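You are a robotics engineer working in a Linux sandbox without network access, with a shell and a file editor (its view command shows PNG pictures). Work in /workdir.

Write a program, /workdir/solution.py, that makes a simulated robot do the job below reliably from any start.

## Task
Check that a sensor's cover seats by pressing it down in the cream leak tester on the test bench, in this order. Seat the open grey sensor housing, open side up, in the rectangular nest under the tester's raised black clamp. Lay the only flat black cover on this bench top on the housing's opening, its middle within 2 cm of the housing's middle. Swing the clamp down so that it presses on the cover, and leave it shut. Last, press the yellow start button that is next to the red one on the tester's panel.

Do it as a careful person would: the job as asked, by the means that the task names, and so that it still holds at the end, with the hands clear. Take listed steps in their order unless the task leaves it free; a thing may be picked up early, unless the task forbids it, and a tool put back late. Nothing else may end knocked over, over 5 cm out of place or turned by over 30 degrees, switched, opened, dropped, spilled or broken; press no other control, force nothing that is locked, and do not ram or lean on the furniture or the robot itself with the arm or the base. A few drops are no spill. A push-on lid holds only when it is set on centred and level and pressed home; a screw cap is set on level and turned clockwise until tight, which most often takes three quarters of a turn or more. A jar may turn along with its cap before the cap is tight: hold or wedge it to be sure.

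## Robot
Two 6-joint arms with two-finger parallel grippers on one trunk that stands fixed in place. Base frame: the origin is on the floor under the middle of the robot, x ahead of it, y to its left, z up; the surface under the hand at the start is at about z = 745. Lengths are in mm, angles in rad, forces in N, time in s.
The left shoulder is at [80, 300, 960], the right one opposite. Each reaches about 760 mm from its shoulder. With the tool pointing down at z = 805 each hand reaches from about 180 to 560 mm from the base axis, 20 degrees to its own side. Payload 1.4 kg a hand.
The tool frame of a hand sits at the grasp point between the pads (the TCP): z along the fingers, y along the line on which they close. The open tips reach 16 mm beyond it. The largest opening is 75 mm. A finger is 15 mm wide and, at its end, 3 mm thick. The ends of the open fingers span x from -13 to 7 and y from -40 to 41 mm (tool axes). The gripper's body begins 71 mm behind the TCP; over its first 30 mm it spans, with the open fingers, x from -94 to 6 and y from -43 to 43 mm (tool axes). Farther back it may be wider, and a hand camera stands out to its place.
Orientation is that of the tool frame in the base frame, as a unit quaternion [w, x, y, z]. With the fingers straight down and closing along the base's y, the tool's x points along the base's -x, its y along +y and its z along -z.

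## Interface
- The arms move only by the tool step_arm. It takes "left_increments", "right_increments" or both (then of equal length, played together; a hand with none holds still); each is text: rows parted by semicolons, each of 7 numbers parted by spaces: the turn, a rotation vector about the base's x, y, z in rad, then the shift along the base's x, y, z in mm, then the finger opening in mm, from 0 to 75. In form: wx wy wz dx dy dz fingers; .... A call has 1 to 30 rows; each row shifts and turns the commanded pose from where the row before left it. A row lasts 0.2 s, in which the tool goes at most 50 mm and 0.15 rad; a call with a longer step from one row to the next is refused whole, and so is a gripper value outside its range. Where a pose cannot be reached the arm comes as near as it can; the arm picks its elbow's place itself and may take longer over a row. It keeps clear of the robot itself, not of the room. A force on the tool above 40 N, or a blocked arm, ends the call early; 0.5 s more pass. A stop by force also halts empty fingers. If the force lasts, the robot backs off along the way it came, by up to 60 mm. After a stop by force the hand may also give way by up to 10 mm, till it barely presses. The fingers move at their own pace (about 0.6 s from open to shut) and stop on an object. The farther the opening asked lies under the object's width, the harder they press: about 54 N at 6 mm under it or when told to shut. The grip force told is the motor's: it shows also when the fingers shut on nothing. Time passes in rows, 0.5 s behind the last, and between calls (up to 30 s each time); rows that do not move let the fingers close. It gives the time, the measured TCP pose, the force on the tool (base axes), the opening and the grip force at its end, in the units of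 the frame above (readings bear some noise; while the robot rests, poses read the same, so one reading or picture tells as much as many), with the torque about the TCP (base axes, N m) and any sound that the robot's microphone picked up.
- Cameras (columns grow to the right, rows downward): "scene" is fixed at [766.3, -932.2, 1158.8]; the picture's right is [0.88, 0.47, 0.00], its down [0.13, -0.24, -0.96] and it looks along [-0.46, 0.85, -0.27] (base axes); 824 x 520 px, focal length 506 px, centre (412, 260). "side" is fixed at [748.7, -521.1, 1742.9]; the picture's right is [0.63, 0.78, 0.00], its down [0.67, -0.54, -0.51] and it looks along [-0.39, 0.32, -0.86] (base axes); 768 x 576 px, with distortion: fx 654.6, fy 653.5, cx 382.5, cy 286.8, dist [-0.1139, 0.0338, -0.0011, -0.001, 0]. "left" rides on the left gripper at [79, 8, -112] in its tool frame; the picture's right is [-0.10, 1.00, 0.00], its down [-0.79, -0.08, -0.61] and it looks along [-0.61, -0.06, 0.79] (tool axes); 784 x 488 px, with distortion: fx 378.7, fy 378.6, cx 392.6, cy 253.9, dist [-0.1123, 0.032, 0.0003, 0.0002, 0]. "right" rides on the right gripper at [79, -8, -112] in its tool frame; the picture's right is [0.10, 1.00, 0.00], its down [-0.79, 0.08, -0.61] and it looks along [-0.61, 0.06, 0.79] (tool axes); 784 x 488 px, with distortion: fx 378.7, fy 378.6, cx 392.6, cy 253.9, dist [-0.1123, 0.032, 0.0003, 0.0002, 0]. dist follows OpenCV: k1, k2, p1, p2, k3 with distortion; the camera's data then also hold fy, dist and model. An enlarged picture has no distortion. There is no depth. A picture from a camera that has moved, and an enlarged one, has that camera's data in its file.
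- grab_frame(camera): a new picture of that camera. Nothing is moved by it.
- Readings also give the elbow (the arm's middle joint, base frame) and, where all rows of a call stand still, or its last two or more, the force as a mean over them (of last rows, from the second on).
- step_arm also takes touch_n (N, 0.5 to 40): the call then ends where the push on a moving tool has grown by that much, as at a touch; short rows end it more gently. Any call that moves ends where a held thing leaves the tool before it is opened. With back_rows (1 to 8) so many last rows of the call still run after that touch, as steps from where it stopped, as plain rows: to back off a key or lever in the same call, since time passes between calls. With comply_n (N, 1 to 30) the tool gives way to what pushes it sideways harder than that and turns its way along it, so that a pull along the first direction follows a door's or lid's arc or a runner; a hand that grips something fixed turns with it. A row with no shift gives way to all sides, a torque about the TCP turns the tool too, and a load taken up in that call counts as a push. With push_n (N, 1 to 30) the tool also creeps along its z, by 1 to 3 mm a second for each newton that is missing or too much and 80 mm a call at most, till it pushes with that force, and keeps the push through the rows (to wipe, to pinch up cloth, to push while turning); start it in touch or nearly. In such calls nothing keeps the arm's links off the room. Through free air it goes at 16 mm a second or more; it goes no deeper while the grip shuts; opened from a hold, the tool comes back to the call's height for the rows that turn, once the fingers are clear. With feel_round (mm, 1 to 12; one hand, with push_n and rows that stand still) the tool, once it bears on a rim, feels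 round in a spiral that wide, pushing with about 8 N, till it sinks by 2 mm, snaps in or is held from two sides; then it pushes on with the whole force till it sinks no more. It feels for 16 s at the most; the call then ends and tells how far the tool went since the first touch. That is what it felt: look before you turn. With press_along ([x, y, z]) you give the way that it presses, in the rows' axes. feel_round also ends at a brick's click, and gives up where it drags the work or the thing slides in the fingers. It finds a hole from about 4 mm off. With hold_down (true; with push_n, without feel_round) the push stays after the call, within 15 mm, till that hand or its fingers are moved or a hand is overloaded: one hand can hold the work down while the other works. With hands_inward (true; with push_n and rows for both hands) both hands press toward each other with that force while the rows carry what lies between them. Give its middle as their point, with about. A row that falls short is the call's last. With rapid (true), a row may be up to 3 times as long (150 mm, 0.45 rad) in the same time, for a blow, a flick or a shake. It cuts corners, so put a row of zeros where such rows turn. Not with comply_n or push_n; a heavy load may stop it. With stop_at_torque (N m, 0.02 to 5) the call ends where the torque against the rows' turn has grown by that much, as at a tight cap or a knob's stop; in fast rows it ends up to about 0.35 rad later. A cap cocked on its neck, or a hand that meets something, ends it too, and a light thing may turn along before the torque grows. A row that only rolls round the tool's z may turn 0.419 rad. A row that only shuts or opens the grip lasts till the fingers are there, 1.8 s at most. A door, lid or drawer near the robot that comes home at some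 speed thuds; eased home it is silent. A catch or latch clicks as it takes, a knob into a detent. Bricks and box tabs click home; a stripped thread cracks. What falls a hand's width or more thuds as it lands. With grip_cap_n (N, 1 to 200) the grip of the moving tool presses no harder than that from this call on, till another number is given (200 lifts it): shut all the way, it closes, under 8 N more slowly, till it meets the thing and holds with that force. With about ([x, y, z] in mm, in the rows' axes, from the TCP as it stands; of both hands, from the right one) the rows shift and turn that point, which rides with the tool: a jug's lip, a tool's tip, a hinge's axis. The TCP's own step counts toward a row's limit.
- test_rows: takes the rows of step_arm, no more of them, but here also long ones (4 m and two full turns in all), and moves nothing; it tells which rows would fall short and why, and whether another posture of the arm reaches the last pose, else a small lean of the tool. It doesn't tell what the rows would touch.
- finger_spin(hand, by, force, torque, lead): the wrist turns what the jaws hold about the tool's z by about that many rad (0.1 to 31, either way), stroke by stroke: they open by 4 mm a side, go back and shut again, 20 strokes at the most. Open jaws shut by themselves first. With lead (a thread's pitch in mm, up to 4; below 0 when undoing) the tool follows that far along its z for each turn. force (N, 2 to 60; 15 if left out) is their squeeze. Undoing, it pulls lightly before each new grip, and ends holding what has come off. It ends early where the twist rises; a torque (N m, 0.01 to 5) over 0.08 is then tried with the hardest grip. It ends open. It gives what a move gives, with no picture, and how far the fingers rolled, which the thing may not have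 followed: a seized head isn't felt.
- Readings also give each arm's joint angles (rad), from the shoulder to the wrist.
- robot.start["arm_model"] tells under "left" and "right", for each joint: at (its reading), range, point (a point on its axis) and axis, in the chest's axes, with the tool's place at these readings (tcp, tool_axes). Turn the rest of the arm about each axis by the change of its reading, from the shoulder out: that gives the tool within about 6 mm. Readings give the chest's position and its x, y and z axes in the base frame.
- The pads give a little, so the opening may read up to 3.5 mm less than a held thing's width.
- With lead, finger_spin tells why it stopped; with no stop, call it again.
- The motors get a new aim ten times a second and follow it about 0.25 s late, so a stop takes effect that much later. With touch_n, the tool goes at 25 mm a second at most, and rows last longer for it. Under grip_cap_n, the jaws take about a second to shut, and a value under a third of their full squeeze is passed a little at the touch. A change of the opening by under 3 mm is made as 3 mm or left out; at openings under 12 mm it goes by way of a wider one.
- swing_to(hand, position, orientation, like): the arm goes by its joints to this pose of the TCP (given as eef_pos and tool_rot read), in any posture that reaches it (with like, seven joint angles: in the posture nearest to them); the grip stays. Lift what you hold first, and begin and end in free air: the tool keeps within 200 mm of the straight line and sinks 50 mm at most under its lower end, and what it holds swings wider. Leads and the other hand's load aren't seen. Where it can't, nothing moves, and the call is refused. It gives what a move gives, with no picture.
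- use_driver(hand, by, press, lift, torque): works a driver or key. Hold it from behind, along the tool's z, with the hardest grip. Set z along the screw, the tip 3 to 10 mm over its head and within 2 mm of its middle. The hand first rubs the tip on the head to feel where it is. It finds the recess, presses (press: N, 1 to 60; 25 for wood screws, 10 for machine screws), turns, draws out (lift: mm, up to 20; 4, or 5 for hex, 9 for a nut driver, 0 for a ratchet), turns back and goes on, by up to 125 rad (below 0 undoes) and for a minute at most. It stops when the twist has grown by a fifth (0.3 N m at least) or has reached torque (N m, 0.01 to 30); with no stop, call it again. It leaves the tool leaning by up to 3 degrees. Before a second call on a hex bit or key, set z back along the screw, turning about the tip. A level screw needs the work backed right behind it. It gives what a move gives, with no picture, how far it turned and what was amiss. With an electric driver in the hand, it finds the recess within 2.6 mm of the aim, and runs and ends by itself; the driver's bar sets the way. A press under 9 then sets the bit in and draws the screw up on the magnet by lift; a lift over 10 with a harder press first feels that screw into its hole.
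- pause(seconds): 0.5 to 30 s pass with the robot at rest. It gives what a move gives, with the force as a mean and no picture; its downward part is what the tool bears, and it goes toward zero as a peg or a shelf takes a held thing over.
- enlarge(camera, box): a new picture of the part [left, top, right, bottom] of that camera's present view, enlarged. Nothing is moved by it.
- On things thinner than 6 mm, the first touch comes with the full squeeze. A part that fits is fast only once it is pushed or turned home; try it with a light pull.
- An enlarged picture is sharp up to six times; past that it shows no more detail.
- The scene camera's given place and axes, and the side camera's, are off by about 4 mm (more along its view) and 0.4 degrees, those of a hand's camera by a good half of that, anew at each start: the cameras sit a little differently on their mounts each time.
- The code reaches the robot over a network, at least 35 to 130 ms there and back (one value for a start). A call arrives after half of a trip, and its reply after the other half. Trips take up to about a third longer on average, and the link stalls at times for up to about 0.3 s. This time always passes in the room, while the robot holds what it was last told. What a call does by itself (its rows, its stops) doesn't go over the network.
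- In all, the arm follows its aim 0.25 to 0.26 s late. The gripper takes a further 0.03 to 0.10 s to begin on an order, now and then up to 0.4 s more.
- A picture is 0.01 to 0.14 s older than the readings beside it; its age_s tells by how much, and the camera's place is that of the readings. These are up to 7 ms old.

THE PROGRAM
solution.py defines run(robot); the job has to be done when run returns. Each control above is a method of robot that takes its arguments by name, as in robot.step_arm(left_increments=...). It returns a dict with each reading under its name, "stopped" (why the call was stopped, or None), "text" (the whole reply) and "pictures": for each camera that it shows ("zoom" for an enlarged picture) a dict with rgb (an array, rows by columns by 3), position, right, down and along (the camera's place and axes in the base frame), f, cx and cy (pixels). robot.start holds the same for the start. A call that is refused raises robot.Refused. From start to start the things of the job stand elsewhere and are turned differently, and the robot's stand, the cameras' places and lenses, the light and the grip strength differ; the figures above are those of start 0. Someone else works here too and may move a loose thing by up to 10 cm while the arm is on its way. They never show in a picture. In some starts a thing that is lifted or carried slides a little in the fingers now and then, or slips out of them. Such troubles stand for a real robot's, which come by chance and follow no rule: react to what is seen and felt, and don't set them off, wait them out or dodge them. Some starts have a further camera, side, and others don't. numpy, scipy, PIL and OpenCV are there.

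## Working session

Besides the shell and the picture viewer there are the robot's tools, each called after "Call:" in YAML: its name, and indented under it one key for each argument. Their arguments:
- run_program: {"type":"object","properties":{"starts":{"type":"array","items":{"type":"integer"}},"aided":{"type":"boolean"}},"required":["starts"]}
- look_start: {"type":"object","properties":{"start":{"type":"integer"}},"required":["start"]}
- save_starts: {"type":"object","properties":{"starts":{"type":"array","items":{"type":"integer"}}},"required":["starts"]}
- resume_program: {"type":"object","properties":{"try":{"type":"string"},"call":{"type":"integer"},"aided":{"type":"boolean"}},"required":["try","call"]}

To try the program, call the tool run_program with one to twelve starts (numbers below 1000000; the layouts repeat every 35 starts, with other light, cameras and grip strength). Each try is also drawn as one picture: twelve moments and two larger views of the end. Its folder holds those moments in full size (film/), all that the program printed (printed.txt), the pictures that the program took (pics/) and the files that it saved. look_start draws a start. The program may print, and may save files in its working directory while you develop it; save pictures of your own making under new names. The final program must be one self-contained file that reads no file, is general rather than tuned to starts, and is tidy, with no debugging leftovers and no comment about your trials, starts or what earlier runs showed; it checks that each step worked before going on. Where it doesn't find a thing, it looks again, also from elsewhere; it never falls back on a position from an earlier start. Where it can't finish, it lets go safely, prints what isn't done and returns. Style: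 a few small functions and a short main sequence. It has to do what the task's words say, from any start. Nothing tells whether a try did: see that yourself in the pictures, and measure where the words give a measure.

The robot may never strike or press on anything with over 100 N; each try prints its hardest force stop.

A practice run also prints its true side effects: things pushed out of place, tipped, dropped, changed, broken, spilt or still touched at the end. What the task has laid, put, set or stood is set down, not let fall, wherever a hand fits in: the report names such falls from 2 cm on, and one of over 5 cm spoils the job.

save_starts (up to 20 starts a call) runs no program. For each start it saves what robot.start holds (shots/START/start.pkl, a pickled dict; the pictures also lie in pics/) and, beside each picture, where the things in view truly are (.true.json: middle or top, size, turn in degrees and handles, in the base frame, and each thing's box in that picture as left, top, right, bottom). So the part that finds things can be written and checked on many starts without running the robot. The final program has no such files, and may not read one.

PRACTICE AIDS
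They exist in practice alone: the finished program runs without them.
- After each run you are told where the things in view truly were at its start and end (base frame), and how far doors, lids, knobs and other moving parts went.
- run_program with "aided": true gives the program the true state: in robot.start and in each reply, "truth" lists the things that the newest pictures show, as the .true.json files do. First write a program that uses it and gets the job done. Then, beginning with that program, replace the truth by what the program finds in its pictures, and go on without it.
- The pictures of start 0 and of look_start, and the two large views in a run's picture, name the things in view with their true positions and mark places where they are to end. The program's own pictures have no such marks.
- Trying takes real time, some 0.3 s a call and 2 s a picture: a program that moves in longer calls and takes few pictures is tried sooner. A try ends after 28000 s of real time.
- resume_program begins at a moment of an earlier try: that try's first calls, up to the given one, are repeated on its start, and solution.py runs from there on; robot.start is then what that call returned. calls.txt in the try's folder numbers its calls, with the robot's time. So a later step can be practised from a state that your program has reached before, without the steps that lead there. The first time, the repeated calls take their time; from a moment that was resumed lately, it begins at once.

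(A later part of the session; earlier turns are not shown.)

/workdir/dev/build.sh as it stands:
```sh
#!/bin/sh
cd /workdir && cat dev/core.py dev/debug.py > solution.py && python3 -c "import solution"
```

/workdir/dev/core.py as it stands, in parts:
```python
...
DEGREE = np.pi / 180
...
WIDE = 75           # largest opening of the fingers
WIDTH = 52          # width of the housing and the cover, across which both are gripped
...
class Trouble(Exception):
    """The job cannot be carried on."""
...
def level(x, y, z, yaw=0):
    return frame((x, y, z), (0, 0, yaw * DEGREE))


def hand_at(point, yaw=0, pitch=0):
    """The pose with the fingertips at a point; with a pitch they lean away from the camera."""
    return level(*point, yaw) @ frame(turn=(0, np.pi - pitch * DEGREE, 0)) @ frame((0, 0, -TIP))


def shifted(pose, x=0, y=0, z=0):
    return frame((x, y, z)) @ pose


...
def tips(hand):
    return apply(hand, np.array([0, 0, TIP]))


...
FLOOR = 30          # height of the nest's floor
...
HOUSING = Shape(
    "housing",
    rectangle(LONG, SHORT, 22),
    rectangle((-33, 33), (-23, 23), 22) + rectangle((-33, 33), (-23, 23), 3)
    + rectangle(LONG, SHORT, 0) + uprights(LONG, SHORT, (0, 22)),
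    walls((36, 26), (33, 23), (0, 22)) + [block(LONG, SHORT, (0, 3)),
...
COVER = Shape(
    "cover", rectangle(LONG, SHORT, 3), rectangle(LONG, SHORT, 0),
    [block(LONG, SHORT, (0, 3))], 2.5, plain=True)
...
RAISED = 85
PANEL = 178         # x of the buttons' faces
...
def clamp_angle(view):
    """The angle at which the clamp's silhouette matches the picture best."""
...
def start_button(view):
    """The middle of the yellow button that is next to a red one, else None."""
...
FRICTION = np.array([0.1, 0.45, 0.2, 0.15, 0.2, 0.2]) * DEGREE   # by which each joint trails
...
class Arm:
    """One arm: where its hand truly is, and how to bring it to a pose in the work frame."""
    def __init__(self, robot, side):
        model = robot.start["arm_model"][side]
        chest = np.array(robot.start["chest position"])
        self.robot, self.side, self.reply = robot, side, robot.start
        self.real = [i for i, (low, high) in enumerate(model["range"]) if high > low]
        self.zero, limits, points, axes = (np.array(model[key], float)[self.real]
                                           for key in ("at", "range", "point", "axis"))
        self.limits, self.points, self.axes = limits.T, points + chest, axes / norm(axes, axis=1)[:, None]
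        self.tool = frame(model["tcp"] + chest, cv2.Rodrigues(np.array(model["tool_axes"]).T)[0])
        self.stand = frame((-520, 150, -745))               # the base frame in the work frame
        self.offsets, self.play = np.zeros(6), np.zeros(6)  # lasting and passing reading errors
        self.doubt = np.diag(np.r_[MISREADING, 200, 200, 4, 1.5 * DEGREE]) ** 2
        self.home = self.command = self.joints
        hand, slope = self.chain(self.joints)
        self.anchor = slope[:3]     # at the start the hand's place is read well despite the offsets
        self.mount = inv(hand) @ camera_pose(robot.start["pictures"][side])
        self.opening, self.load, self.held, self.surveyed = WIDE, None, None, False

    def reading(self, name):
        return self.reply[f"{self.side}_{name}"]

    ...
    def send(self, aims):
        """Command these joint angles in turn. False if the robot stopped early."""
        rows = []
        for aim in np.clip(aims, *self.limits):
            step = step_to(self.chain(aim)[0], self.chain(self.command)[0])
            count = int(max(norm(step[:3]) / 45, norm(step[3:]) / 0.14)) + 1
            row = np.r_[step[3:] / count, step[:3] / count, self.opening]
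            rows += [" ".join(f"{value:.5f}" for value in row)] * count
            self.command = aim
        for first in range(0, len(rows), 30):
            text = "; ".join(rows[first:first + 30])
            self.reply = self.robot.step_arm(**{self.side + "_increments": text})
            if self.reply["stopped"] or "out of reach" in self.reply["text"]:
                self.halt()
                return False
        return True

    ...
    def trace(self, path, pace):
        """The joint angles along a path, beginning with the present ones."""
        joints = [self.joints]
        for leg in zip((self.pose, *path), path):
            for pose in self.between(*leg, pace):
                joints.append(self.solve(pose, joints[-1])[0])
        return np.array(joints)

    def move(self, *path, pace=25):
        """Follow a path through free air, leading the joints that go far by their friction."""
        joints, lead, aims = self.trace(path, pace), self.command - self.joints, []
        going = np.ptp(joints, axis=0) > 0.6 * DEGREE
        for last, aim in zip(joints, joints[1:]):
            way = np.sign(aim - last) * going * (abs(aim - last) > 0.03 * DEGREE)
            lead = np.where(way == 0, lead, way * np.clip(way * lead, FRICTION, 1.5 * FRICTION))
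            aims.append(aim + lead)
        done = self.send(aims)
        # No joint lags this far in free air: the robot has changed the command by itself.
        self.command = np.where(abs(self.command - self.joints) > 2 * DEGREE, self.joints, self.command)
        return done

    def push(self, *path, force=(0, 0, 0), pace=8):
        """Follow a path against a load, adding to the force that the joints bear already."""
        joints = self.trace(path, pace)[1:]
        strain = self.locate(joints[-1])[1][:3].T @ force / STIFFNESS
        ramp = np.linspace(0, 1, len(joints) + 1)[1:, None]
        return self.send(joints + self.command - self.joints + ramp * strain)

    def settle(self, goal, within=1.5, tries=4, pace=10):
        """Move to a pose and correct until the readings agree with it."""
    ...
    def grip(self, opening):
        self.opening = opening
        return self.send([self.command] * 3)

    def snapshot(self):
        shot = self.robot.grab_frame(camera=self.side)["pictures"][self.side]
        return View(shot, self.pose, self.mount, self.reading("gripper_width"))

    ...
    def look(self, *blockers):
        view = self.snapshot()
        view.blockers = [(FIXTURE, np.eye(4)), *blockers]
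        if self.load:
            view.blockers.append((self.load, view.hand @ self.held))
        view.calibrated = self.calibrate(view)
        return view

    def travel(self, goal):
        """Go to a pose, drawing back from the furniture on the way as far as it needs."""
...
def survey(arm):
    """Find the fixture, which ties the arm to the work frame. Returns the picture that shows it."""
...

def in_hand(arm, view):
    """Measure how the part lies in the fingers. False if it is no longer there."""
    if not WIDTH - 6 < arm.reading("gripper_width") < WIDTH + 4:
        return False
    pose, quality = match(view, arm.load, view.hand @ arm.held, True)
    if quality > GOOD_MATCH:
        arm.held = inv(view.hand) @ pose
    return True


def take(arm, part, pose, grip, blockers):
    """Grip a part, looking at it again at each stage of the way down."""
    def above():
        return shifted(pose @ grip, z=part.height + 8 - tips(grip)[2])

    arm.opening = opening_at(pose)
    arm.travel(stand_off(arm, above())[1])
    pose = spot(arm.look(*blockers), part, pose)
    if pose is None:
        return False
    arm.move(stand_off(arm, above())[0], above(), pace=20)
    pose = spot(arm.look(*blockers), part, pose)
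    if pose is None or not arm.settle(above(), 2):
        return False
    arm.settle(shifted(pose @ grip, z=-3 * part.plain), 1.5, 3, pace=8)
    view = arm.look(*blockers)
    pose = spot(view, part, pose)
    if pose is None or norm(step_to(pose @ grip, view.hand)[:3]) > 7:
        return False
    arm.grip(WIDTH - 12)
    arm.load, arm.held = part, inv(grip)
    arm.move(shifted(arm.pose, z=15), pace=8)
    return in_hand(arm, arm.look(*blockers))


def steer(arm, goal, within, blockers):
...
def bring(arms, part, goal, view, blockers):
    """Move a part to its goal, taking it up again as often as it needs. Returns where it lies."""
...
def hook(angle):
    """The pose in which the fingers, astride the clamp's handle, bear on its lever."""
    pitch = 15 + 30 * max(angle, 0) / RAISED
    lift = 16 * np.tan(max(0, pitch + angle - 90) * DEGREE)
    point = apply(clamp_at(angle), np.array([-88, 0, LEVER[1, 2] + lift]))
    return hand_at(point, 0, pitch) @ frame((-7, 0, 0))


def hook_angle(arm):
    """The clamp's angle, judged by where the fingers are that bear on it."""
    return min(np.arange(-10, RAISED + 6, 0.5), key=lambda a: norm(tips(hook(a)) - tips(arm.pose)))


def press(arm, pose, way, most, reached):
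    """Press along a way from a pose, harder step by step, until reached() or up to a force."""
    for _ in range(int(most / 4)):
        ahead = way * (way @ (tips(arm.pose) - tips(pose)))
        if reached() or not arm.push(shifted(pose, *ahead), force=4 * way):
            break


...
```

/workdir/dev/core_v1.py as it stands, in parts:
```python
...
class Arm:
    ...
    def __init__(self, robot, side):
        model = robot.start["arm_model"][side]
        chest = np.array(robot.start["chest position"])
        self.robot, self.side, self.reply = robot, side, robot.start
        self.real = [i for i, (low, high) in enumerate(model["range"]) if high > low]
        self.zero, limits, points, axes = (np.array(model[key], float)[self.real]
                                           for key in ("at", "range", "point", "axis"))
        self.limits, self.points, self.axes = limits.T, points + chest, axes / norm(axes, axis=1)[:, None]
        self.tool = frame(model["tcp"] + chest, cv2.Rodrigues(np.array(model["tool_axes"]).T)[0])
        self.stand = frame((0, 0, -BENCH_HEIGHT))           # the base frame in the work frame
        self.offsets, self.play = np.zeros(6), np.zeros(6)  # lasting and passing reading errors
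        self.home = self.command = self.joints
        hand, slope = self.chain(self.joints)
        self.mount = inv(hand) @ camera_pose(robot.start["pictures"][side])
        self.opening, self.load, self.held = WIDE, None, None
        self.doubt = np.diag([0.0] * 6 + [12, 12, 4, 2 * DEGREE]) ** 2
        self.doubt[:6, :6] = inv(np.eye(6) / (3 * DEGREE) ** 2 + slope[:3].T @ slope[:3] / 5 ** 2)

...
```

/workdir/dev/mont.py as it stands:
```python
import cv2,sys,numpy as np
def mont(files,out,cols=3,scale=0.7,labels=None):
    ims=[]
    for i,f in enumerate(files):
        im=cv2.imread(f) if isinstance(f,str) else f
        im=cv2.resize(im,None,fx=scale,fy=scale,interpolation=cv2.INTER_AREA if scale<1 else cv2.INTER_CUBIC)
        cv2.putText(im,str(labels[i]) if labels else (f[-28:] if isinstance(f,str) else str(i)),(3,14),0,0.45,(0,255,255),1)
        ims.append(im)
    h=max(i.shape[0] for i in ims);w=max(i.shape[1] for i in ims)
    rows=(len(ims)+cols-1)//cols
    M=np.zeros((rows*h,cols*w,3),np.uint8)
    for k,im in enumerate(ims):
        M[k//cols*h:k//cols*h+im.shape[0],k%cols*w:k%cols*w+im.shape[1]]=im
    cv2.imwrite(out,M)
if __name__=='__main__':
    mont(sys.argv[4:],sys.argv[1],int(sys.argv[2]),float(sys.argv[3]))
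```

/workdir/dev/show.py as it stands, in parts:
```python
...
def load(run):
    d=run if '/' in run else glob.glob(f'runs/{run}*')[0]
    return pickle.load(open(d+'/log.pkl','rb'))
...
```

```bash
cd /workdir && sed -n 895,990p dev/core.py; ls runs; ls dev
```

```text
def bring(arms, part, goal, view, blockers):
    """Move a part to its goal, taking it up again as often as it needs. Returns where it lies."""
    for _ in range(8):
        pose = spot(view, part, goal)
        if pose is None:
            pose = search(arms, part, view, blockers)
        if lies_at(pose, goal):
            return pose
        arm, grip, place = plan(arms, part, pose, goal)
        ready(arms, arm)
        if take(arm, part, pose, grip, blockers):
            put(arm, place, blockers)
        let_go(arm, part)
        view = arm.look(*blockers)
    raise Trouble(f"the {part.name} would not stay in its place")


def hook(angle):
    """The pose in which the fingers, astride the clamp's handle, bear on its lever."""
    pitch = 15 + 30 * max(angle, 0) / RAISED
    lift = 16 * np.tan(max(0, pitch + angle - 90) * DEGREE)
    point = apply(clamp_at(angle), np.array([-88, 0, LEVER[1, 2] + lift]))
    return hand_at(point, 0, pitch) @ frame((-7, 0, 0))


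def hook_angle(arm):
    """The clamp's angle, judged by where the fingers are that bear on it."""
    return min(np.arange(-10, RAISED + 6, 0.5), key=lambda a: norm(tips(hook(a)) - tips(arm.pose)))


def press(arm, pose, way, most, reached):
    """Press along a way from a pose, harder step by step, until reached() or up to a force."""
    for _ in range(int(most / 4)):
        ahead = way * (way @ (tips(arm.pose) - tips(pose)))
        if reached() or not arm.push(shifted(pose, *ahead), force=4 * way):
            break


def swing_clamp(arm, angle):
    """Hook the fingers over the lever, swing it down, press it home and lift them off."""
    arm.opening = 28
    arm.move(shifted(hook(angle), x=8, z=45))
    arm.settle(shifted(hook(angle), x=8, z=25), 2)
    arm.move(shifted(hook(angle), x=6), pace=10)
    for _ in range(16):
        angle = hook_angle(arm)
        if angle < 12 or not arm.push(hook(angle - 7), hook(max(angle - 14, 6))):
            break
    press(arm, hook(0), np.array([0, 0, -1]), 32, lambda: False)
    arm.send([arm.joints])
    arm.move(shifted(arm.pose, x=-10, z=60), pace=15)


def shut_clamp(arm, blockers):
    lookout = hand_at((-130, 0, 180), 0, 35)
    arm.travel(lookout)
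    angle = clamp_angle(arm.look(*blockers))
    swing_clamp(arm, RAISED)
    arm.opening = WIDE
    arm.move(lookout)
    angle = clamp_angle(arm.look(*blockers, (CLAMP, clamp_at(0))))


def press_start(arm):
    arm.move(hand_at((PANEL - 110, -35, 260), 0, 88))
    button = start_button(arm.snapshot())
    arm.opening = 0
    arm.move(hand_at(button - (45, 0, 0), 0, 90))
    button = start_button(arm.snapshot())
    arm.settle(hand_at(button - (10, 0, 0), 0, 90))
    button = start_button(arm.snapshot())
    pose = hand_at(button, 0, 90)
    arm.move(pose, pace=5)
    press(arm, pose, np.array([1, 0, 0]), 28, lambda: False)
    arm.snapshot()
    arm.send([arm.joints])
    arm.move(shifted(pose, x=-110))
    arm.snapshot()


def run(robot):
    arms = right, left = Arm(robot, "right"), Arm(robot, "left")
    try:
        overview = survey(right)
        left.stand = right.stand
        housing = bring(arms, HOUSING, level(0, 0, FLOOR, 90), overview, [])
        bring(arms, COVER, housing @ level(0, 0, HOUSING.height), overview, [(HOUSING, housing)])
        shut_clamp(right, [(HOUSING, housing)])
        press_start(right)
    except (Trouble, robot.Refused) as trouble:
        print("Not done:", trouble)
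002_start1
004_start4
005_start5
005_start8
006_start0
006_start8
007_start13
008_start4
008_start5
008_start8
009_start4
010_start8
011_start12
011_start4
012_start1
012_start12
012_start2
012_start3
013_start1
013_start12
013_start3
006_start0.png
006_start8.png
ba.py
ba2.py
build.sh
collect.py
core.py
core_v1.py
debug.py
dims.py
edge0.py
efit.py
eraw.py
explib.py
fits.pkl
geo.py
jfit.py
kin.py
lag.py
lag2.py
m1.png
m2.png
m3.png
mont.py
offs.py
panel.py
rates.py
rob.py
rob_011_start12.pkl
rob_012_start1.pkl
rob_012_start12.pkl
rob_012_start2.pkl
rob_012_start3.pkl
show.py
stiff.py
summ.py
t1.py
tclamp.py
tplan.py
track.py
```

```bash
cd /workdir && cat runs/013_start3/trace.txt | cut -c1-230; cat dev/show.py; cat dev/track.py
```

```text
>> survey right
     move r 1 (-223.3 0.0 285.7 | yaw -0.0 tilt 12.0) err [1.4 0.1 1.2] 0.5 F [3. 2. 1.] w 75.0 t 3.0
  look v1 right (-248.4 0.7 289.0 | yaw 1.9 tilt 14.8) fix q 0.96 corr [-0.   0.2 -0.1] [-0. -0. -0.] play [ 0.1  0.  -0. ] off [ 0.1 -0.1 -0.3 -2.8  1.  -1.5]
<< survey -> v1 6.8s
     move r 1 (-100.0 0.0 106.0 | yaw -90.0 tilt 0.0) err [ 1.3 -0.3 -2.1] 0.5 F [-2. -0.  2.] w 75.0 t 9.7
  look v2 right (-101.3 6.0 108.8 | yaw -89.7 tilt 0.4) fix q 0.90 corr [0.1 5.8 0.7] [-0.5  0.3 -0.1] play [-0.3  1.1  0.3] off [ 0.2 -0.3 -0.3 -2.3  1.4 -0.7]
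>> shut_clamp right []
     move r 1 (-139.2 0.0 193.1 | yaw -0.0 tilt 35.0) err [0.2 1.1 1.9] 0.5 F [ 3.  2. -0.] w 75.0 t 14.8
  look v3 right (-139.4 -4.2 190.2 | yaw -0.4 tilt 34.5) fix q 0.86 corr [-0.  -3.1 -1. ] [-0.3  0.1 -0.2] play [-0.3 -1.  -0.3] off [ 0.1 -0.4 -0.3 -2.2  1.3 -1.2]
   clamp_angle v3 -> 82.00 
>> swing_clamp right 85
     move r 1 (97.3 0.0 231.5 | yaw -0.0 tilt 45.0) err [-1.7 -0.3 -9.4] 0.6 F [-7. -2. -1.] w 28.5 t 18.6
     move r 1 (97.3 0.0 211.5 | yaw -0.0 tilt 45.0) err [ 8.1  2.4 18.8] 3.3 F [6. 2. 2.] w 28.5 t 20.2
     move r 1 (97.3 0.0 211.5 | yaw -0.0 tilt 45.0) err [ 8.5  2.3 17.8] 3.3 F [-0. -0. -1.] w 28.5 t 21.8
     move r 1 (97.3 0.0 211.5 | yaw -0.0 tilt 45.0) err [ 7.7  2.  16.6] 3.1 F [-7. -2. -3.] w 28.5 t 23.2
     move r 1 (97.3 0.0 211.5 | yaw -0.0 tilt 45.0) err [ 6.9  1.7 16.2] 2.8 F [6. 2. 1.] w 28.5 t 24.6
     move r 1 (95.3 0.0 186.5 | yaw -0.0 tilt 45.0) err [-1.3  0.4  5.1] 0.1 F [7. 2. 2.] w 28.2 t 26.0
   hook_angle right -> 88.50 
     push [ 84.   -1.1 166.2] err [-4.9  1.1  7.7] [ 0.1  0.4 -0. ] F [ 6.  2. -0.] lag [ 0.2 -2.  -0.6  2.3  0.   0.4] t 28.2
   hook_angle right -> 76.50 
     push [ 52.4  -3.  160.4] err [4.  2.8 6.2] [ 0.4 -1.5  0.2] F [ 2.  0. -1.] lag [ 0.3 -2.4 -0.7  1.3  0.   0.3] t 30.4
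   hook_angle right -> 59.00 
     push [ 33.4  -2.  155. ] err [-0.9  1.9 -4.5] [0.3 0.8 0.1] F [-3. -2. -0.] lag [ 0.4 -1.7 -1.1  1.7 -0.5  0.6] t 32.7
   hook_angle right -> 47.50 
     push [ 19.3  -1.1 145.5] err [ 1.4  1.1 -8.6] [ 0.   0.4 -0.1] F [-5. -2. -1.] lag [ 0.4 -0.6 -1.1  1.1 -0.5  0.8] t 34.9
   hook_angle right -> 37.50 
     push [  9.    2.6 120.8] err [ 3.4 -2.6  2.5] [ 0.2 -1.2 -0.3] F [6. 2. 2.] lag [ 0.1 -1.4 -0.2 -0.3 -0.3  0.7] t 37.2
   hook_angle right -> 21.00 
  !! call 18 None ['heard: click']
     push [ 2.3  1.8 95.1] err [ 2.5 -1.9  3.6] [ 0.2 -0.6 -0.2] F [-3. -0.  1.] lag [-0.2 -1.7 -0.3 -0.5 -0.4  0.6] t 39.5
   hook_angle right -> 4.50 
>> press right (-0.4 0.0 103.3 | yaw -0.0 tilt 15.0) [ 0  0 -1] 32 <function swing_clamp.<locals>.<lambda> at 0x7f0ac16b65c0>
     push [-1.4  0.9 89.4] err [ 4.8 -0.9  5.6] [-0.  -1.1 -0.1] F [6. 2. 5.] lag [-0.4 -0.4 -0.5 -0.  -0.1  0.5] t 41.0
     push [-1.4  0.4 89.1] err [ 4.7 -0.3  0.2] [-0.1 -1.5 -0. ] F [ 3.  2. 10.] lag [-0.4  0.4  1.5 -1.6  0.4  0.4] t 42.2
     push [-1.8  0.  88.5] err [ 5.2 -0.   0.5] [-0.  -1.5 -0. ] F [-11.  -1.  12.] lag [-0.4  1.3  3.2 -3.   0.9  0.3] t 43.4
     push [-2.1  0.3 87.7] err [ 5.4 -0.3  0.7] [ 0.2 -1.5 -0.1] F [-3.  0. 17.] lag [-0.5  2.3  4.8 -4.4  1.2  0.2] t 44.6
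     push [-2.  -0.1 87.4] err [5.4 0.  0.2] [ 0.3 -1.3 -0.1] F [-7.  0. 20.] lag [-0.6  3.5  6.  -5.5  1.3  0.1] t 45.8
     push [-3.3 -0.5 86. ] err [6.7 0.4 1.3] [ 0.3 -1.4 -0.1] F [-4.  1. 26.] lag [-0.8  5.   6.4 -6.3  1.4 -0. ] t 47.0
     push [-5.5 -1.2 80.3] err [8.6 1.  5.5] [ 0.6 -2.3 -0.1] F [-6.  1. 29.] lag [-0.9  5.7  7.4 -7.7  1.5 -0.1] t 48.1
     push [-5.4 -1.2 79.8] err [8.5 1.1 0.4] [ 0.5 -2.2 -0.2] F [-4.  1. 34.] lag [-1.   6.8  8.8 -9.8  1.7 -0.1] t 49.5
<< press -> None 17.5s
     move r 1 (-16.2 2.1 164.3 | yaw 0.4 tilt 13.6) err [ 9.5  4.3 27.6] 4.3 F [ 1. -0. -3.] w 28.5 t 52.7
<< swing_clamp -> None 62.4s
     move r 1 (-139.2 0.0 193.1 | yaw -0.0 tilt 35.0) err [ -5.1  -1.1 -10.9] 1.7 F [4. 2. 1.] w 74.8 t 54.9
  look v4 right (-134.5 0.5 203.5 | yaw 0.7 tilt 36.5) fix q 0.84 corr [-0.4 -0.6 -0.5] [0.1 0.  0. ] play [-0.5 -1.1 -0.5] off [ 0.1 -0.4 -0.2 -2.2  1.3 -1.3]
   clamp_angle v4 -> 0.00 
<< shut_clamp -> None 74.9s
>> press_start right
     move r 1 (52.0 -35.0 260.6 | yaw -0.0 tilt 88.0) err [-1.9 -2.  -8.2] 1.2 F [-7. -1. -1.] w 74.8 t 58.3
   start_button v5 -> [178.  -36.1 251.2] 
     move r 1 (117.0 -36.1 251.2 | yaw -0.0 tilt 90.0) err [-1.1 -2.7 -7.2] 1.4 F [-6. -1.  1.] w 0.0 t 60.0
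   start_button v6 -> [178.  -35.5 250.9] 
     move r 1 (152.0 -35.5 250.9 | yaw -0.0 tilt 90.0) err [-2.5 -1.5 -8.9] 1.4 F [-5. -2. -2.] w 0.0 t 61.9
     move r 1 (152.0 -35.5 250.9 | yaw -0.0 tilt 90.0) err [-2.8 -0.3 -9.1] 1.5 F [-1.  0.  1.] w 0.0 t 63.1
     move r 1 (152.0 -35.5 250.9 | yaw -0.0 tilt 90.0) err [-1.5 -0.7 -5.9] 1.1 F [-1.  0. -0.] w 0.0 t 64.3
     move r 1 (152.0 -35.5 250.9 | yaw -0.0 tilt 90.0) err [-1.   0.7 -3.3] 0.8 F [ 0.  1. -0.] w 0.0 t 65.5
   start_button v7 -> [178.  -34.8 246.6] 
     move r 1 (162.0 -34.8 246.6 | yaw -0.0 tilt 90.0) err [ -1.4   0.4 -13. ] 2.0 F [-7. -1.  1.] w 0.0 t 67.2
>> press right (162.0 -34.8 246.6 | yaw -0.0 tilt 90.0) [1 0 0] 28 <function press_start.<locals>.<lambda> at 0x7f0ac16b6840>
  !! call 41 None ['heard: click']
     push [182.4 -35.4 258.8] err [ -3.    0.6 -11.7] [-0.4  1.9  0.1] F [-10.  -0.  -0.] lag [-0.3  1.2  0.6  1.3  0.4  1. ] t 68.6
     push [183.3 -35.7 258.1] err [ -0.9   1.  -11. ] [-0.4  1.9 -0.1] F [-12.  -2.   3.] lag [-0.5  1.7  0.   2.   0.7  1.1] t 70.0
     push [183.8 -35.9 258.7] err [ -0.5   1.1 -11.6] [-0.5  1.8 -0. ] F [-18.  -1.   4.] lag [-0.7  2.4 -0.5  2.3  0.9  1. ] t 71.4
     push [184.1 -36.  258.2] err [ -0.3   1.2 -11.2] [-0.4  1.6  0. ] F [-26.  -3.   4.] lag [-0.9  3.1 -1.   2.4  0.9  0.9] t 72.8
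     push [184.5 -35.6 256.6] err [-0.4  0.7 -9.7] [-0.4  1.3  0.6] F [-31.  -2.   6.] lag [-1.4  3.7 -1.3  2.   0.2  0.9] t 74.2
     push [184.8 -35.5 258.1] err [ -0.4   0.6 -11.1] [-0.4  1.5  0.6] F [-31.  -2.   7.] lag [-1.8  4.4 -1.5  1.8 -0.5  0.8] t 75.6
  !! call 47 stopped in row 3 (right hand): the force on the tool passed its limit at 40 N (the readings are from after the stop); the commanded pose is now the measured one []
     push [182.1 -32.1 260.7] err [  2.7  -2.9 -13.7] [-0.4  1.7  1. ] F [ 3.  1. -1.] lag [-0.1  0.1  0.   0.1  0.   0. ] t 77.5
<< press -> None 17.2s
     move r 1 (52.0 -34.8 246.6 | yaw -0.0 tilt 90.0) err [-2.   1.5  2. ] 0.3 F [ 5. -0.  1.] w 0.0 t 80.4
<< press_start -> None 42.6s
import sys,pickle,glob; sys.path.insert(0,'dev')
from core import *
import core
from mont import mont
SH=dict(clamp=CLAMP,fixture=FIXTURE,housing=HOUSING,cover=COVER)
def load(run):
    d=run if '/' in run else glob.glob(f'runs/{run}*')[0]
    return pickle.load(open(d+'/log.pkl','rb'))
def view(r,key='hand'):
    shot=dict(r['shot']); shot['rgb']=cv2.imdecode(shot['rgb'],1); v=View(shot,r[key].copy(),r['mount'],r['w']); v.blockers=[(SH[n],p) for n,p in r['blockers'] if n in SH]; return v
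def over(im,v,shape,pose,col):
    s=v.visible(shape,pose)
    if len(s):
        for p in v.traces(s,pose)[0]: im[int(round(p[1])),int(round(p[0]))]=col
def picture(r):
    v=view(r); im=v.shot['rgb'][...,::-1].copy(); over(im,v,FIXTURE,np.eye(4),(0,255,255) if r.get('ok') else (255,128,0))
    if r['match']:
        m=max(r['match'],key=lambda m:m[3]); over(im,v,SH[m[0]],m[2],(0,0,255))
    return im
if __name__=='__main__':
    L=load(sys.argv[1]); ns=[int(a) for a in sys.argv[2:]]
    mont([picture(L['views'][n-1]) for n in ns],'dev/m1.png',2 if len(ns)<=4 else 3,1 if len(ns)<=4 else 0.68,ns)
import sys; sys.path.insert(0,'dev')
from show import *
from scipy.spatial.transform import Rotation as Ro
np.set_printoptions(precision=1,suppress=True,linewidth=190,sign=' ',floatmode='fixed')
def rd(r,side):
    T=np.eye(4); q=r[side+'_tool_rot']; T[:3,:3]=Ro.from_quat([*q[1:],q[0]]).as_matrix(); T[:3,3]=r[side+'_eef_pos']; return T
run=sys.argv[1]; side='right'
L=load(run); st=dict(L['start']); st['pictures']={side:dict(position=[0,0,0],right=[1,0,0],down=[0,1,0],along=[0,0,1])}
a=Arm(type('R',(),dict(start=st)),side); a.stand=np.eye(4); core.LIMIT_MARGIN=np.zeros(6); cmd=a.chain(a.joints)[0]
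for name,k,r in L['calls']:
    if name=='swing_to': cmd=rd({side+'_tool_rot':k['orientation'],side+'_eef_pos':k['position']},side)
    if name!='step_arm' or not k.get(side+'_increments'): continue
    a.reply=r; rows=k[side+'_increments'].split(';')
    for row in rows:
        v=np.array(row.split(),float); cmd=nudged(cmd,np.r_[v[3:6],v[:3]])
    qc=a.solve(cmd,a.joints)[0]; e=step_to(rd(r,side),a.chain(a.joints)[0])
    if float(sys.argv[2])<r['clock']<float(sys.argv[3]): print('%5.1f %2d'%(r['clock'],len(rows)),'q',a.joints/DEGREE,'lag',(qc-a.joints)/DEGREE,'cart',step_to(cmd,rd(r,side))[:3],'fk',e[:3],e[3:]/DEGREE)
```

```bash
cd /workdir && python3 dev/track.py 013_start3 0 27; python3 dev/track.py 013_start3 50 69; python3 dev/track.py 013_start12 0 27;  python3 dev/track.py 013_start1 0 27
```

```text
  3.0 12 q [ 31.5   1.7  90.5  78.0  96.1  31.0] lag [ 0.1 -0.6 -0.3 -0.1  0.3  0.1] cart [ 1.1 -0.2  3.6] fk [-0.0  0.1  0.4] [ 0.0  0.0  0.0]
  9.7 19 q [  15.2   34.9   89.1   59.0   88.9  106.9] lag [-0.1  1.1 -0.3  0.0 -0.1  0.5] cart [ 0.4 -1.1 -5.9] fk [-0.2  0.4  0.1] [-0.0  0.1  0.1]
 14.8 19 q [  26.0    6.4  112.4   32.6  103.9   23.9] lag [ 0.1 -0.7  0.2 -0.3 -0.2 -0.3] cart [ 0.1  0.6  3.2] fk [ 0.1  0.2  0.5] [-0.0  0.0 -0.0]
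 18.6 12 q [  16.0   53.3   35.8   49.3  100.4   13.2] lag [-0.1 -0.4  3.3 -1.9 -0.3 -0.3] cart [ -1.4  -1.3 -12.3] fk [-0.3  0.3 -0.7] [-0.0  0.1  0.0]
 20.2  5 q [  16.0   51.6   48.0   42.5  100.2   12.9] lag [-0.1 -0.3  0.5 -0.6 -0.2  0.0] cart [ 0.9 -0.8  0.2] fk [ 0.0  0.5  0.5] [ 0.0 -0.0 -0.1]
 21.8  5 q [  16.0   51.7   47.6   43.0  100.2   13.2] lag [-0.1 -0.6  0.5 -1.1 -0.1  0.1] cart [ 3.4 -0.7  5.2] fk [-0.5  0.7 -0.0] [ 0.1  0.1 -0.0]
 23.2  4 q [  16.0   51.8   47.2   43.1  100.2   13.2] lag [-0.1 -0.8  0.9 -1.3 -0.0  0.1] cart [ 2.2 -1.1  4.1] fk [-0.0  0.5 -0.1] [ 0.1 -0.1  0.1]
 24.6  4 q [  16.0   51.6   47.6   42.5  100.2   13.3] lag [-0.1 -0.6  0.1 -0.7  0.0  0.0] cart [ 2.7 -1.7  6.7] fk [ 0.2  1.0  0.7] [ 0.1 -0.1  0.1]
 26.0  4 q [  16.0   50.0   55.1   33.8  100.4   13.2] lag [-0.1  0.2  0.7  1.7  0.0  0.1] cart [ -8.4  -3.6 -10.3] fk [-0.0  0.4  0.0] [ 0.1  0.0 -0.1]
 50.7  3 q [ 16.7  58.6  47.2  63.9  92.6  17.7] lag [-0.2  2.9  1.4 -0.2 -0.0 -0.5] cart [-11.2  -5.2 -30.3] fk [ 0.2 -0.2  0.2] [-0.0  0.0  0.0]
 52.7  7 q [ 16.9  58.5  40.0  75.5  92.6  17.5] lag [-0.1 -1.4  0.3 -0.5  0.0  0.1] cart [  2.7   0.1  10.1] fk [ 0.2 -0.1 -0.0] [ 0.0 -0.0  0.0]
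 54.9  8 q [  26.4    5.5  111.1   32.5  103.8   23.1] lag [ 0.2 -0.9  0.9 -0.6  0.2  0.4] cart [-1.8 -0.3  1.1] fk [ 0.0  0.3  0.3] [ 0.0  0.1  0.1]
 58.3 11 q [ 16.4  22.1 117.0 -45.3 105.1   1.2] lag [-0.3  0.7 -0.2 -1.2 -0.6 -0.3] cart [ 3.1 -1.6 -0.3] fk [-0.2  0.6  0.4] [-0.0  0.1  0.0]
 60.0  5 q [ 14.0  35.4 101.2 -45.1 102.6   1.1] lag [-0.3  0.8 -0.7 -0.1 -0.5 -0.1] cart [ 3.2 -1.5 -4.0] fk [-0.0  0.0  0.7] [-0.0 -0.0  0.0]
 61.9  6 q [ 13.0  42.1  89.4 -40.2 102.1   1.0] lag [-0.4  0.7 -0.2 -0.0 -0.3  0.2] cart [ 1.6 -2.5 -6.2] fk [ 0.0 -0.2  0.6] [ 0.1 -0.1 -0.1]
 63.1  3 q [ 12.9  42.1  89.4 -40.3 102.1   1.1] lag [-0.3  0.6  0.3 -0.0 -0.1  0.4] cart [-0.1 -2.5 -9.1] fk [ 0.1 -0.2 -0.2] [-0.0  0.1 -0.1]
 64.3  3 q [ 13.0  42.1  89.8 -40.3 102.4   1.3] lag [-0.3  0.6 -0.1 -0.0 -0.2  0.3] cart [ 1.0 -2.4 -6.1] fk [ 0.2 -0.4  0.5] [ 0.0 -0.1  0.0]
 65.5  3 q [ 12.9  42.1  90.0 -40.1 102.4   1.3] lag [-0.3  0.5  0.1 -0.2 -0.3  0.3] cart [ 0.5 -1.5 -6.3] fk [ 0.1 -0.4  0.5] [-0.1 -0.0  0.0]
 67.2  5 q [ 12.8  44.0  86.5 -39.7 102.4   1.3] lag [-0.3  1.1 -0.7  0.3 -0.6  0.2] cart [ 2.7 -1.3 -7.6] fk [-0.1  0.5 -0.3] [-0.1  0.0  0.0]
 68.6  4 q [ 12.6  44.7  85.6 -39.5 102.0   1.2] lag [-0.5  1.2 -0.3  0.3 -0.5  0.3] cart [  1.7  -4.1 -13.8] fk [ 0.1  0.4  0.8] [ 0.0 -0.1 -0.0]
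  3.0 12 q [ 31.2   1.9  90.4  77.9  95.9  30.6] lag [ 0.3 -0.7 -0.2 -0.1  0.5  0.5] cart [-0.3  0.1  3.9] fk [ 0.3  0.3  0.3] [ 0.0 -0.1 -0.0]
  9.4 18 q [  24.3   32.6   92.4   50.3   90.4  114.2] lag [-0.0  0.6 -0.3 -0.6 -0.3  0.2] cart [ 2.2  1.4 -2.8] fk [ 0.1  0.3  0.2] [ 0.1 -0.1 -0.0]
 14.4 19 q [  37.5    7.1  110.6   28.2  110.8   31.9] lag [ 0.1 -0.9  0.6 -0.4 -0.4 -0.4] cart [-1.6  0.8  3.6] fk [-0.2 -0.1 -0.8] [-0.2  0.1 -0.0]
 17.9 12 q [  23.6   47.2   47.5   37.4  106.3   16.9] lag [-0.3  0.7 -1.1  0.5 -0.3 -0.2] cart [ 2.0 -1.5 -2.2] fk [ 0.5 -0.3  0.6] [ 0.0 -0.1  0.1]
 19.2  4 q [  23.4   48.0   51.5   33.2  106.3   16.8] lag [-0.3 -0.6  1.3 -0.8 -0.3  0.1] cart [-0.2 -3.2 -1.5] fk [-0.2  0.6  0.1] [ 0.0  0.1  0.1]
 20.4  3 q [  23.3   47.8   51.5   33.4  106.1   17.2] lag [-0.2 -1.6  1.4 -1.1 -0.1 -0.1] cart [-0.3 -2.4  9.7] fk [ 0.3  0.1  0.2] [ 0.0  0.0 -0.0]
 21.5  3 q [  23.3   47.4   52.1   32.9  106.1   17.2] lag [-0.2 -1.4  0.8 -0.6  0.0 -0.2] cart [-0.4 -1.6  9.4] fk [ 0.2 -0.6  0.2] [ 0.1 -0.1  0.1]
 22.7  3 q [  23.3   46.7   53.9   31.8  106.2   17.0] lag [-0.1 -0.7 -0.5  0.2  0.1 -0.2] cart [ 0.6 -0.6  9.5] fk [ 0.5 -0.4  0.2] [ 0.0 -0.0  0.0]
 24.0  4 q [  23.4   45.9   60.0   26.1  106.2   17.1] lag [ 0.0 -0.5 -0.3  0.1  0.2 -0.1] cart [ 0.6 -0.3  7.0] fk [ 0.3  0.1  0.4] [ 0.1 -0.1  0.1]
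 26.2  8 q [  23.8   42.7   63.3   26.8  106.1   18.0] lag [ 0.5 -0.9  0.4  3.0 -0.3  0.7] cart [-12.6   1.0  -1.7] fk [-0.0  0.7  0.3] [ 0.1 -0.1  0.1]
  3.0 12 q [ 31.2   1.9  90.4  77.9  95.9  30.6] lag [ 0.3 -0.7 -0.2 -0.1  0.5  0.5] cart [-0.3  0.1  3.9] fk [ 0.3  0.3  0.3] [ 0.0 -0.1 -0.0]
  9.4 18 q [  24.3   32.6   92.4   50.3   90.4  114.2] lag [-0.0  0.6 -0.3 -0.6 -0.3  0.2] cart [ 2.2  1.4 -2.8] fk [ 0.1  0.3  0.2] [ 0.1 -0.1 -0.0]
 14.4 19 q [  37.5    7.1  110.6   28.2  110.8   31.9] lag [ 0.1 -0.9  0.6 -0.4 -0.4 -0.4] cart [-1.6  0.8  3.6] fk [-0.2 -0.1 -0.8] [-0.2  0.1 -0.0]
 17.9 12 q [  23.6   47.2   47.5   37.4  106.3   16.9] lag [-0.3  0.7 -1.1  0.5 -0.3 -0.2] cart [ 2.0 -1.5 -2.2] fk [ 0.5 -0.3  0.6] [ 0.0 -0.1  0.1]
 19.2  4 q [  23.4   48.0   51.5   33.2  106.3   16.8] lag [-0.3 -0.6  1.3 -0.8 -0.3  0.1] cart [-0.2 -3.2 -1.5] fk [-0.2  0.6  0.1] [ 0.0  0.1  0.1]
 20.4  3 q [  23.3   47.8   51.5   33.4  106.1   17.2] lag [-0.2 -1.6  1.4 -1.1 -0.1 -0.1] cart [-0.3 -2.4  9.7] fk [ 0.3  0.1  0.2] [ 0.0  0.0 -0.0]
 21.5  3 q [  23.3   47.4   52.1   32.9  106.1   17.2] lag [-0.2 -1.4  0.8 -0.6  0.0 -0.2] cart [-0.4 -1.6  9.4] fk [ 0.2 -0.6  0.2] [ 0.1 -0.1  0.1]
 22.7  3 q [  23.3   46.7   53.9   31.8  106.2   17.0] lag [-0.1 -0.7 -0.5  0.2  0.1 -0.2] cart [ 0.6 -0.6  9.5] fk [ 0.5 -0.4  0.2] [ 0.0 -0.0  0.0]
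 24.0  4 q [  23.4   45.9   60.0   26.1  106.2   17.1] lag [ 0.0 -0.5 -0.3  0.1  0.2 -0.1] cart [ 0.6 -0.3  7.0] fk [ 0.3  0.1  0.4] [ 0.1 -0.1  0.1]
 26.2  8 q [  23.8   42.7   63.3   26.8  106.1   18.0] lag [ 0.5 -0.9  0.4  3.0 -0.3  0.7] cart [-12.6   1.0  -1.7] fk [-0.0  0.7  0.3] [ 0.1 -0.1  0.1]
```

```bash
cd /workdir && cp dev/core.py dev/core_v2.py && python3 - <<'EOF'
import re
s=open('dev/core.py').read()
old=s[s.index('    def move(self, *path, pace=25):'):s.index('    def push(self, *path')]
new='''    def move(self, *path, pace=25):
        """Follow a path through free air, leading each joint that turns by its friction."""
        joints, lead, aims = self.trace(path, pace), self.command - self.joints, []
        span = np.ptp(joints, axis=0) / DEGREE
        most = np.where(span > 5, 1.5 * FRICTION, np.inf)
        for last, aim in zip(joints, joints[1:]):
            way = np.sign(aim - last) * (span > 0.6) * (abs(aim - last) > 0.03 * DEGREE)
            lead = np.where(way == 0, lead, way * np.clip(way * lead, FRICTION, most))
            aims.append(aim + lead)
        return self.send(aims)

'''
s=s.replace(old,new)
s=s.replace('''            self.reply = self.robot.step_arm(**{self.side + "_increments": text})
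''','''            self.reply = self.robot.step_arm(**{self.side + "_increments": text})
            self.clicked |= "click" in self.reply["text"]
''')
s=s.replace('''        self.opening, self.load, self.held, self.surveyed = WIDE, None, None, False
''','''        self.opening, self.load, self.held = WIDE, None, None
        self.surveyed = self.clicked = False
''')
s=s.replace('''    arm.grip(WIDTH - 12)
    arm.load, arm.held = part, inv(grip)
    arm.move(shifted(arm.pose, z=15), pace=8)
    return in_hand(arm, arm.look(*blockers))
''','''    arm.grip(WIDTH - 12)
    arm.load, arm.held = part, inv(grip)
    if holds(arm):
        arm.move(shifted(arm.pose, z=15), pace=8)
    return in_hand(arm, arm.look(*blockers))
''')
s=s.replace('''def in_hand(arm, view):
    """Measure how the part lies in the fingers. False if it is no longer there."""
    if not WIDTH - 6 < arm.reading("gripper_width") < WIDTH + 4:
        return False
''','''def holds(arm):
    return WIDTH - 6 < arm.reading("gripper_width") < WIDTH + 4


def in_hand(arm, view):
    """Measure how the part lies in the fingers. False if it is no longer there."""
    if not holds(arm):
        return False
''')
i=s.index('def press(arm, pose, way, most, reached):')
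s=s[:i]+'''def press(arm, pose, way):
    """Press along a way from a pose, harder step by step until it clicks, and ease off again."""
    for _ in range(8):
        home, ahead = arm.clicked, way * (way @ (tips(arm.pose) - tips(pose)))
        if not arm.push(shifted(pose, *ahead), force=4 * way) or home:
            break
    arm.send([arm.joints])


def swing_clamp(arm, angle):
    """Hook the fingers over the lever, swing it down, press it home and lift them off."""
    above = shifted(hook(angle), x=8, z=60 - angle / 4)
    arm.opening, arm.clicked = 28, False
    arm.move(above)
    arm.settle(shifted(above, z=-15), 2.5)
    arm.move(shifted(hook(angle), x=6), pace=10)
    for _ in range(16):
        angle = hook_angle(arm)
        if arm.clicked or angle < 12 or not arm.push(hook(angle - 7), hook(max(angle - 14, 6))):
            break
    press(arm, hook(0), np.array([0, 0, -1]))
    arm.move(shifted(arm.pose, x=-10, z=60), pace=15)


def shut_clamp(arm, blockers):
    """Swing the clamp down until it has clicked home and is seen to stay there."""
    lookout = hand_at((-130, 0, 180), 0, 35)
    arm.travel(lookout)
    angle = clamp_angle(arm.look(*blockers))
    for tries in range(4):
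        swing_clamp(arm, RAISED if angle > RAISED - 8 else angle)
        arm.opening = WIDE
        arm.move(lookout)
        angle = clamp_angle(arm.look(*blockers))
        if angle < 6 and (arm.clicked or tries):
            return
    raise Trouble("the clamp would not stay shut")


def press_start(arm):
    """Find the start button, close in on it by sight and press it until it clicks."""
    for aside, up in ((0, 0), (30, -20), (-30, 20), (0, 0)):
        arm.opening = WIDE
        arm.move(hand_at((PANEL - 110, -35 + aside, 260 + up), 0, 88))
        button = start_button(arm.snapshot())
        if button is None:
            continue
        arm.opening, arm.clicked = 0, False
        arm.move(hand_at(button - (45, 0, 0), 0, 90))
        closer = start_button(arm.snapshot())
        pose = hand_at(button if closer is None else closer, 0, 90)
        arm.settle(shifted(pose, x=-12), 2.5)
        arm.push(pose)
        press(arm, pose, np.array([1, 0, 0]))
        arm.move(shifted(pose, x=-110))
        if arm.clicked:
            return
    raise Trouble("the start button did not click")


def run(robot):
    arms = right, left = Arm(robot, "right"), Arm(robot, "left")
    try:
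        overview = survey(right)
        left.stand = right.stand
        housing = bring(arms, HOUSING, level(0, 0, FLOOR, 90), overview, [])
        bring(arms, COVER, housing @ level(0, 0, HOUSING.height), overview, [(HOUSING, housing)])
        shut_clamp(right, [(HOUSING, housing)])
        press_start(right)
        right.snapshot()
    except (Trouble, robot.Refused) as trouble:
        print("Not done:", trouble)
'''
open('dev/core.py','w').write(s)
EOF
sh dev/build.sh; grep -n "click" runs/013_start3/calls.txt | head; python3 - <<'EOF'
import pickle
L=pickle.load(open('/workdir/runs/013_start3/log.pkl','rb'))
for n,k,r in L['calls']:
    if 'click' in r['text']: print(r['text'][:900]); print('--')
EOF
```

```text
clock: 39.5
left_eef_pos: [393.8, 297.8, 891.6]
left_tool_rot: [-0.006, 0.004, 1.0, -0.003]
left_ft_force: [-0.2, 0.7, -0.2]
left_moment: [-0.02, 0.0, 0.01]
left_gripper_width: 75.0
left_grasp_force: 0.0
left_joint angles: [0.005, 0.461, 0.0, 1.613, 1.082, 1.566, -0.003]
left_elbow: [197.0, 299.1, 1197.1]
right_eef_pos: [540.4, -151.3, 849.9]
right_tool_rot: [0.121, 0.011, 0.993, 0.004]
right_ft_force: [-3.3, -0.1, 1.2]
right_moment: [-0.07, -0.04, 0.01]
right_gripper_width: 28.5
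right_grasp_force: 0.1
right_joint angles: [0.295, 0.96, 0.0, 0.922, 1.026, 1.637, 0.311]
right_elbow: [286.0, -231.2, 1111.0]
right joints allow a turn about the tool's z of: [1.745, -2.443]
chest position: [0.0, -0.1, 959.9]
chest axes: [[1.0, 0.0, 0.0], [0.0, 1.0, 0.0], [0.0, 0.0, 1.0]]
heard: click
--
clock: 68.6
left_eef_pos: [393.8, 297.8, 891.6]
left_tool_rot: [-0.006, 0.004, 1.0, -0.003]
left_ft_force: [0.3, -0.1, 0.1]
left_moment: [0.0, 0.02, -0.01]
left_gripper_width: 75.0
left_grasp_force: 0.1
left_joint angles: [0.005, 0.461, 0.0, 1.613, 1.082, 1.566, -0.003]
left_elbow: [197.0, 299.1, 1197.1]
right_eef_pos: [718.9, -186.8, 988.2]
right_tool_rot: [0.703, 0.003, 0.712, 0.01]
right_ft_force: [-9.7, -0.4, -0.1]
right_moment: [0.03, -0.11, -0.01]
right_gripper_width: 0.0
right_grasp_force: 35.4
right_joint angles: [0.22, 0.78, 0.0, 1.494, -0.689, 1.78, 0.021]
right_elbow: [261.1, -255.0, 1148.0]
right joints allow a turn about the tool's z of: [1.92, -1.92]
chest position: [-0.0, 0.0, 960.1]
chest axes: [[1.0, 0.0, 0.0001], [0.0, 1.0, 0.0], [-0.0001, 0.0, 1.0]]
heard: click
--
```

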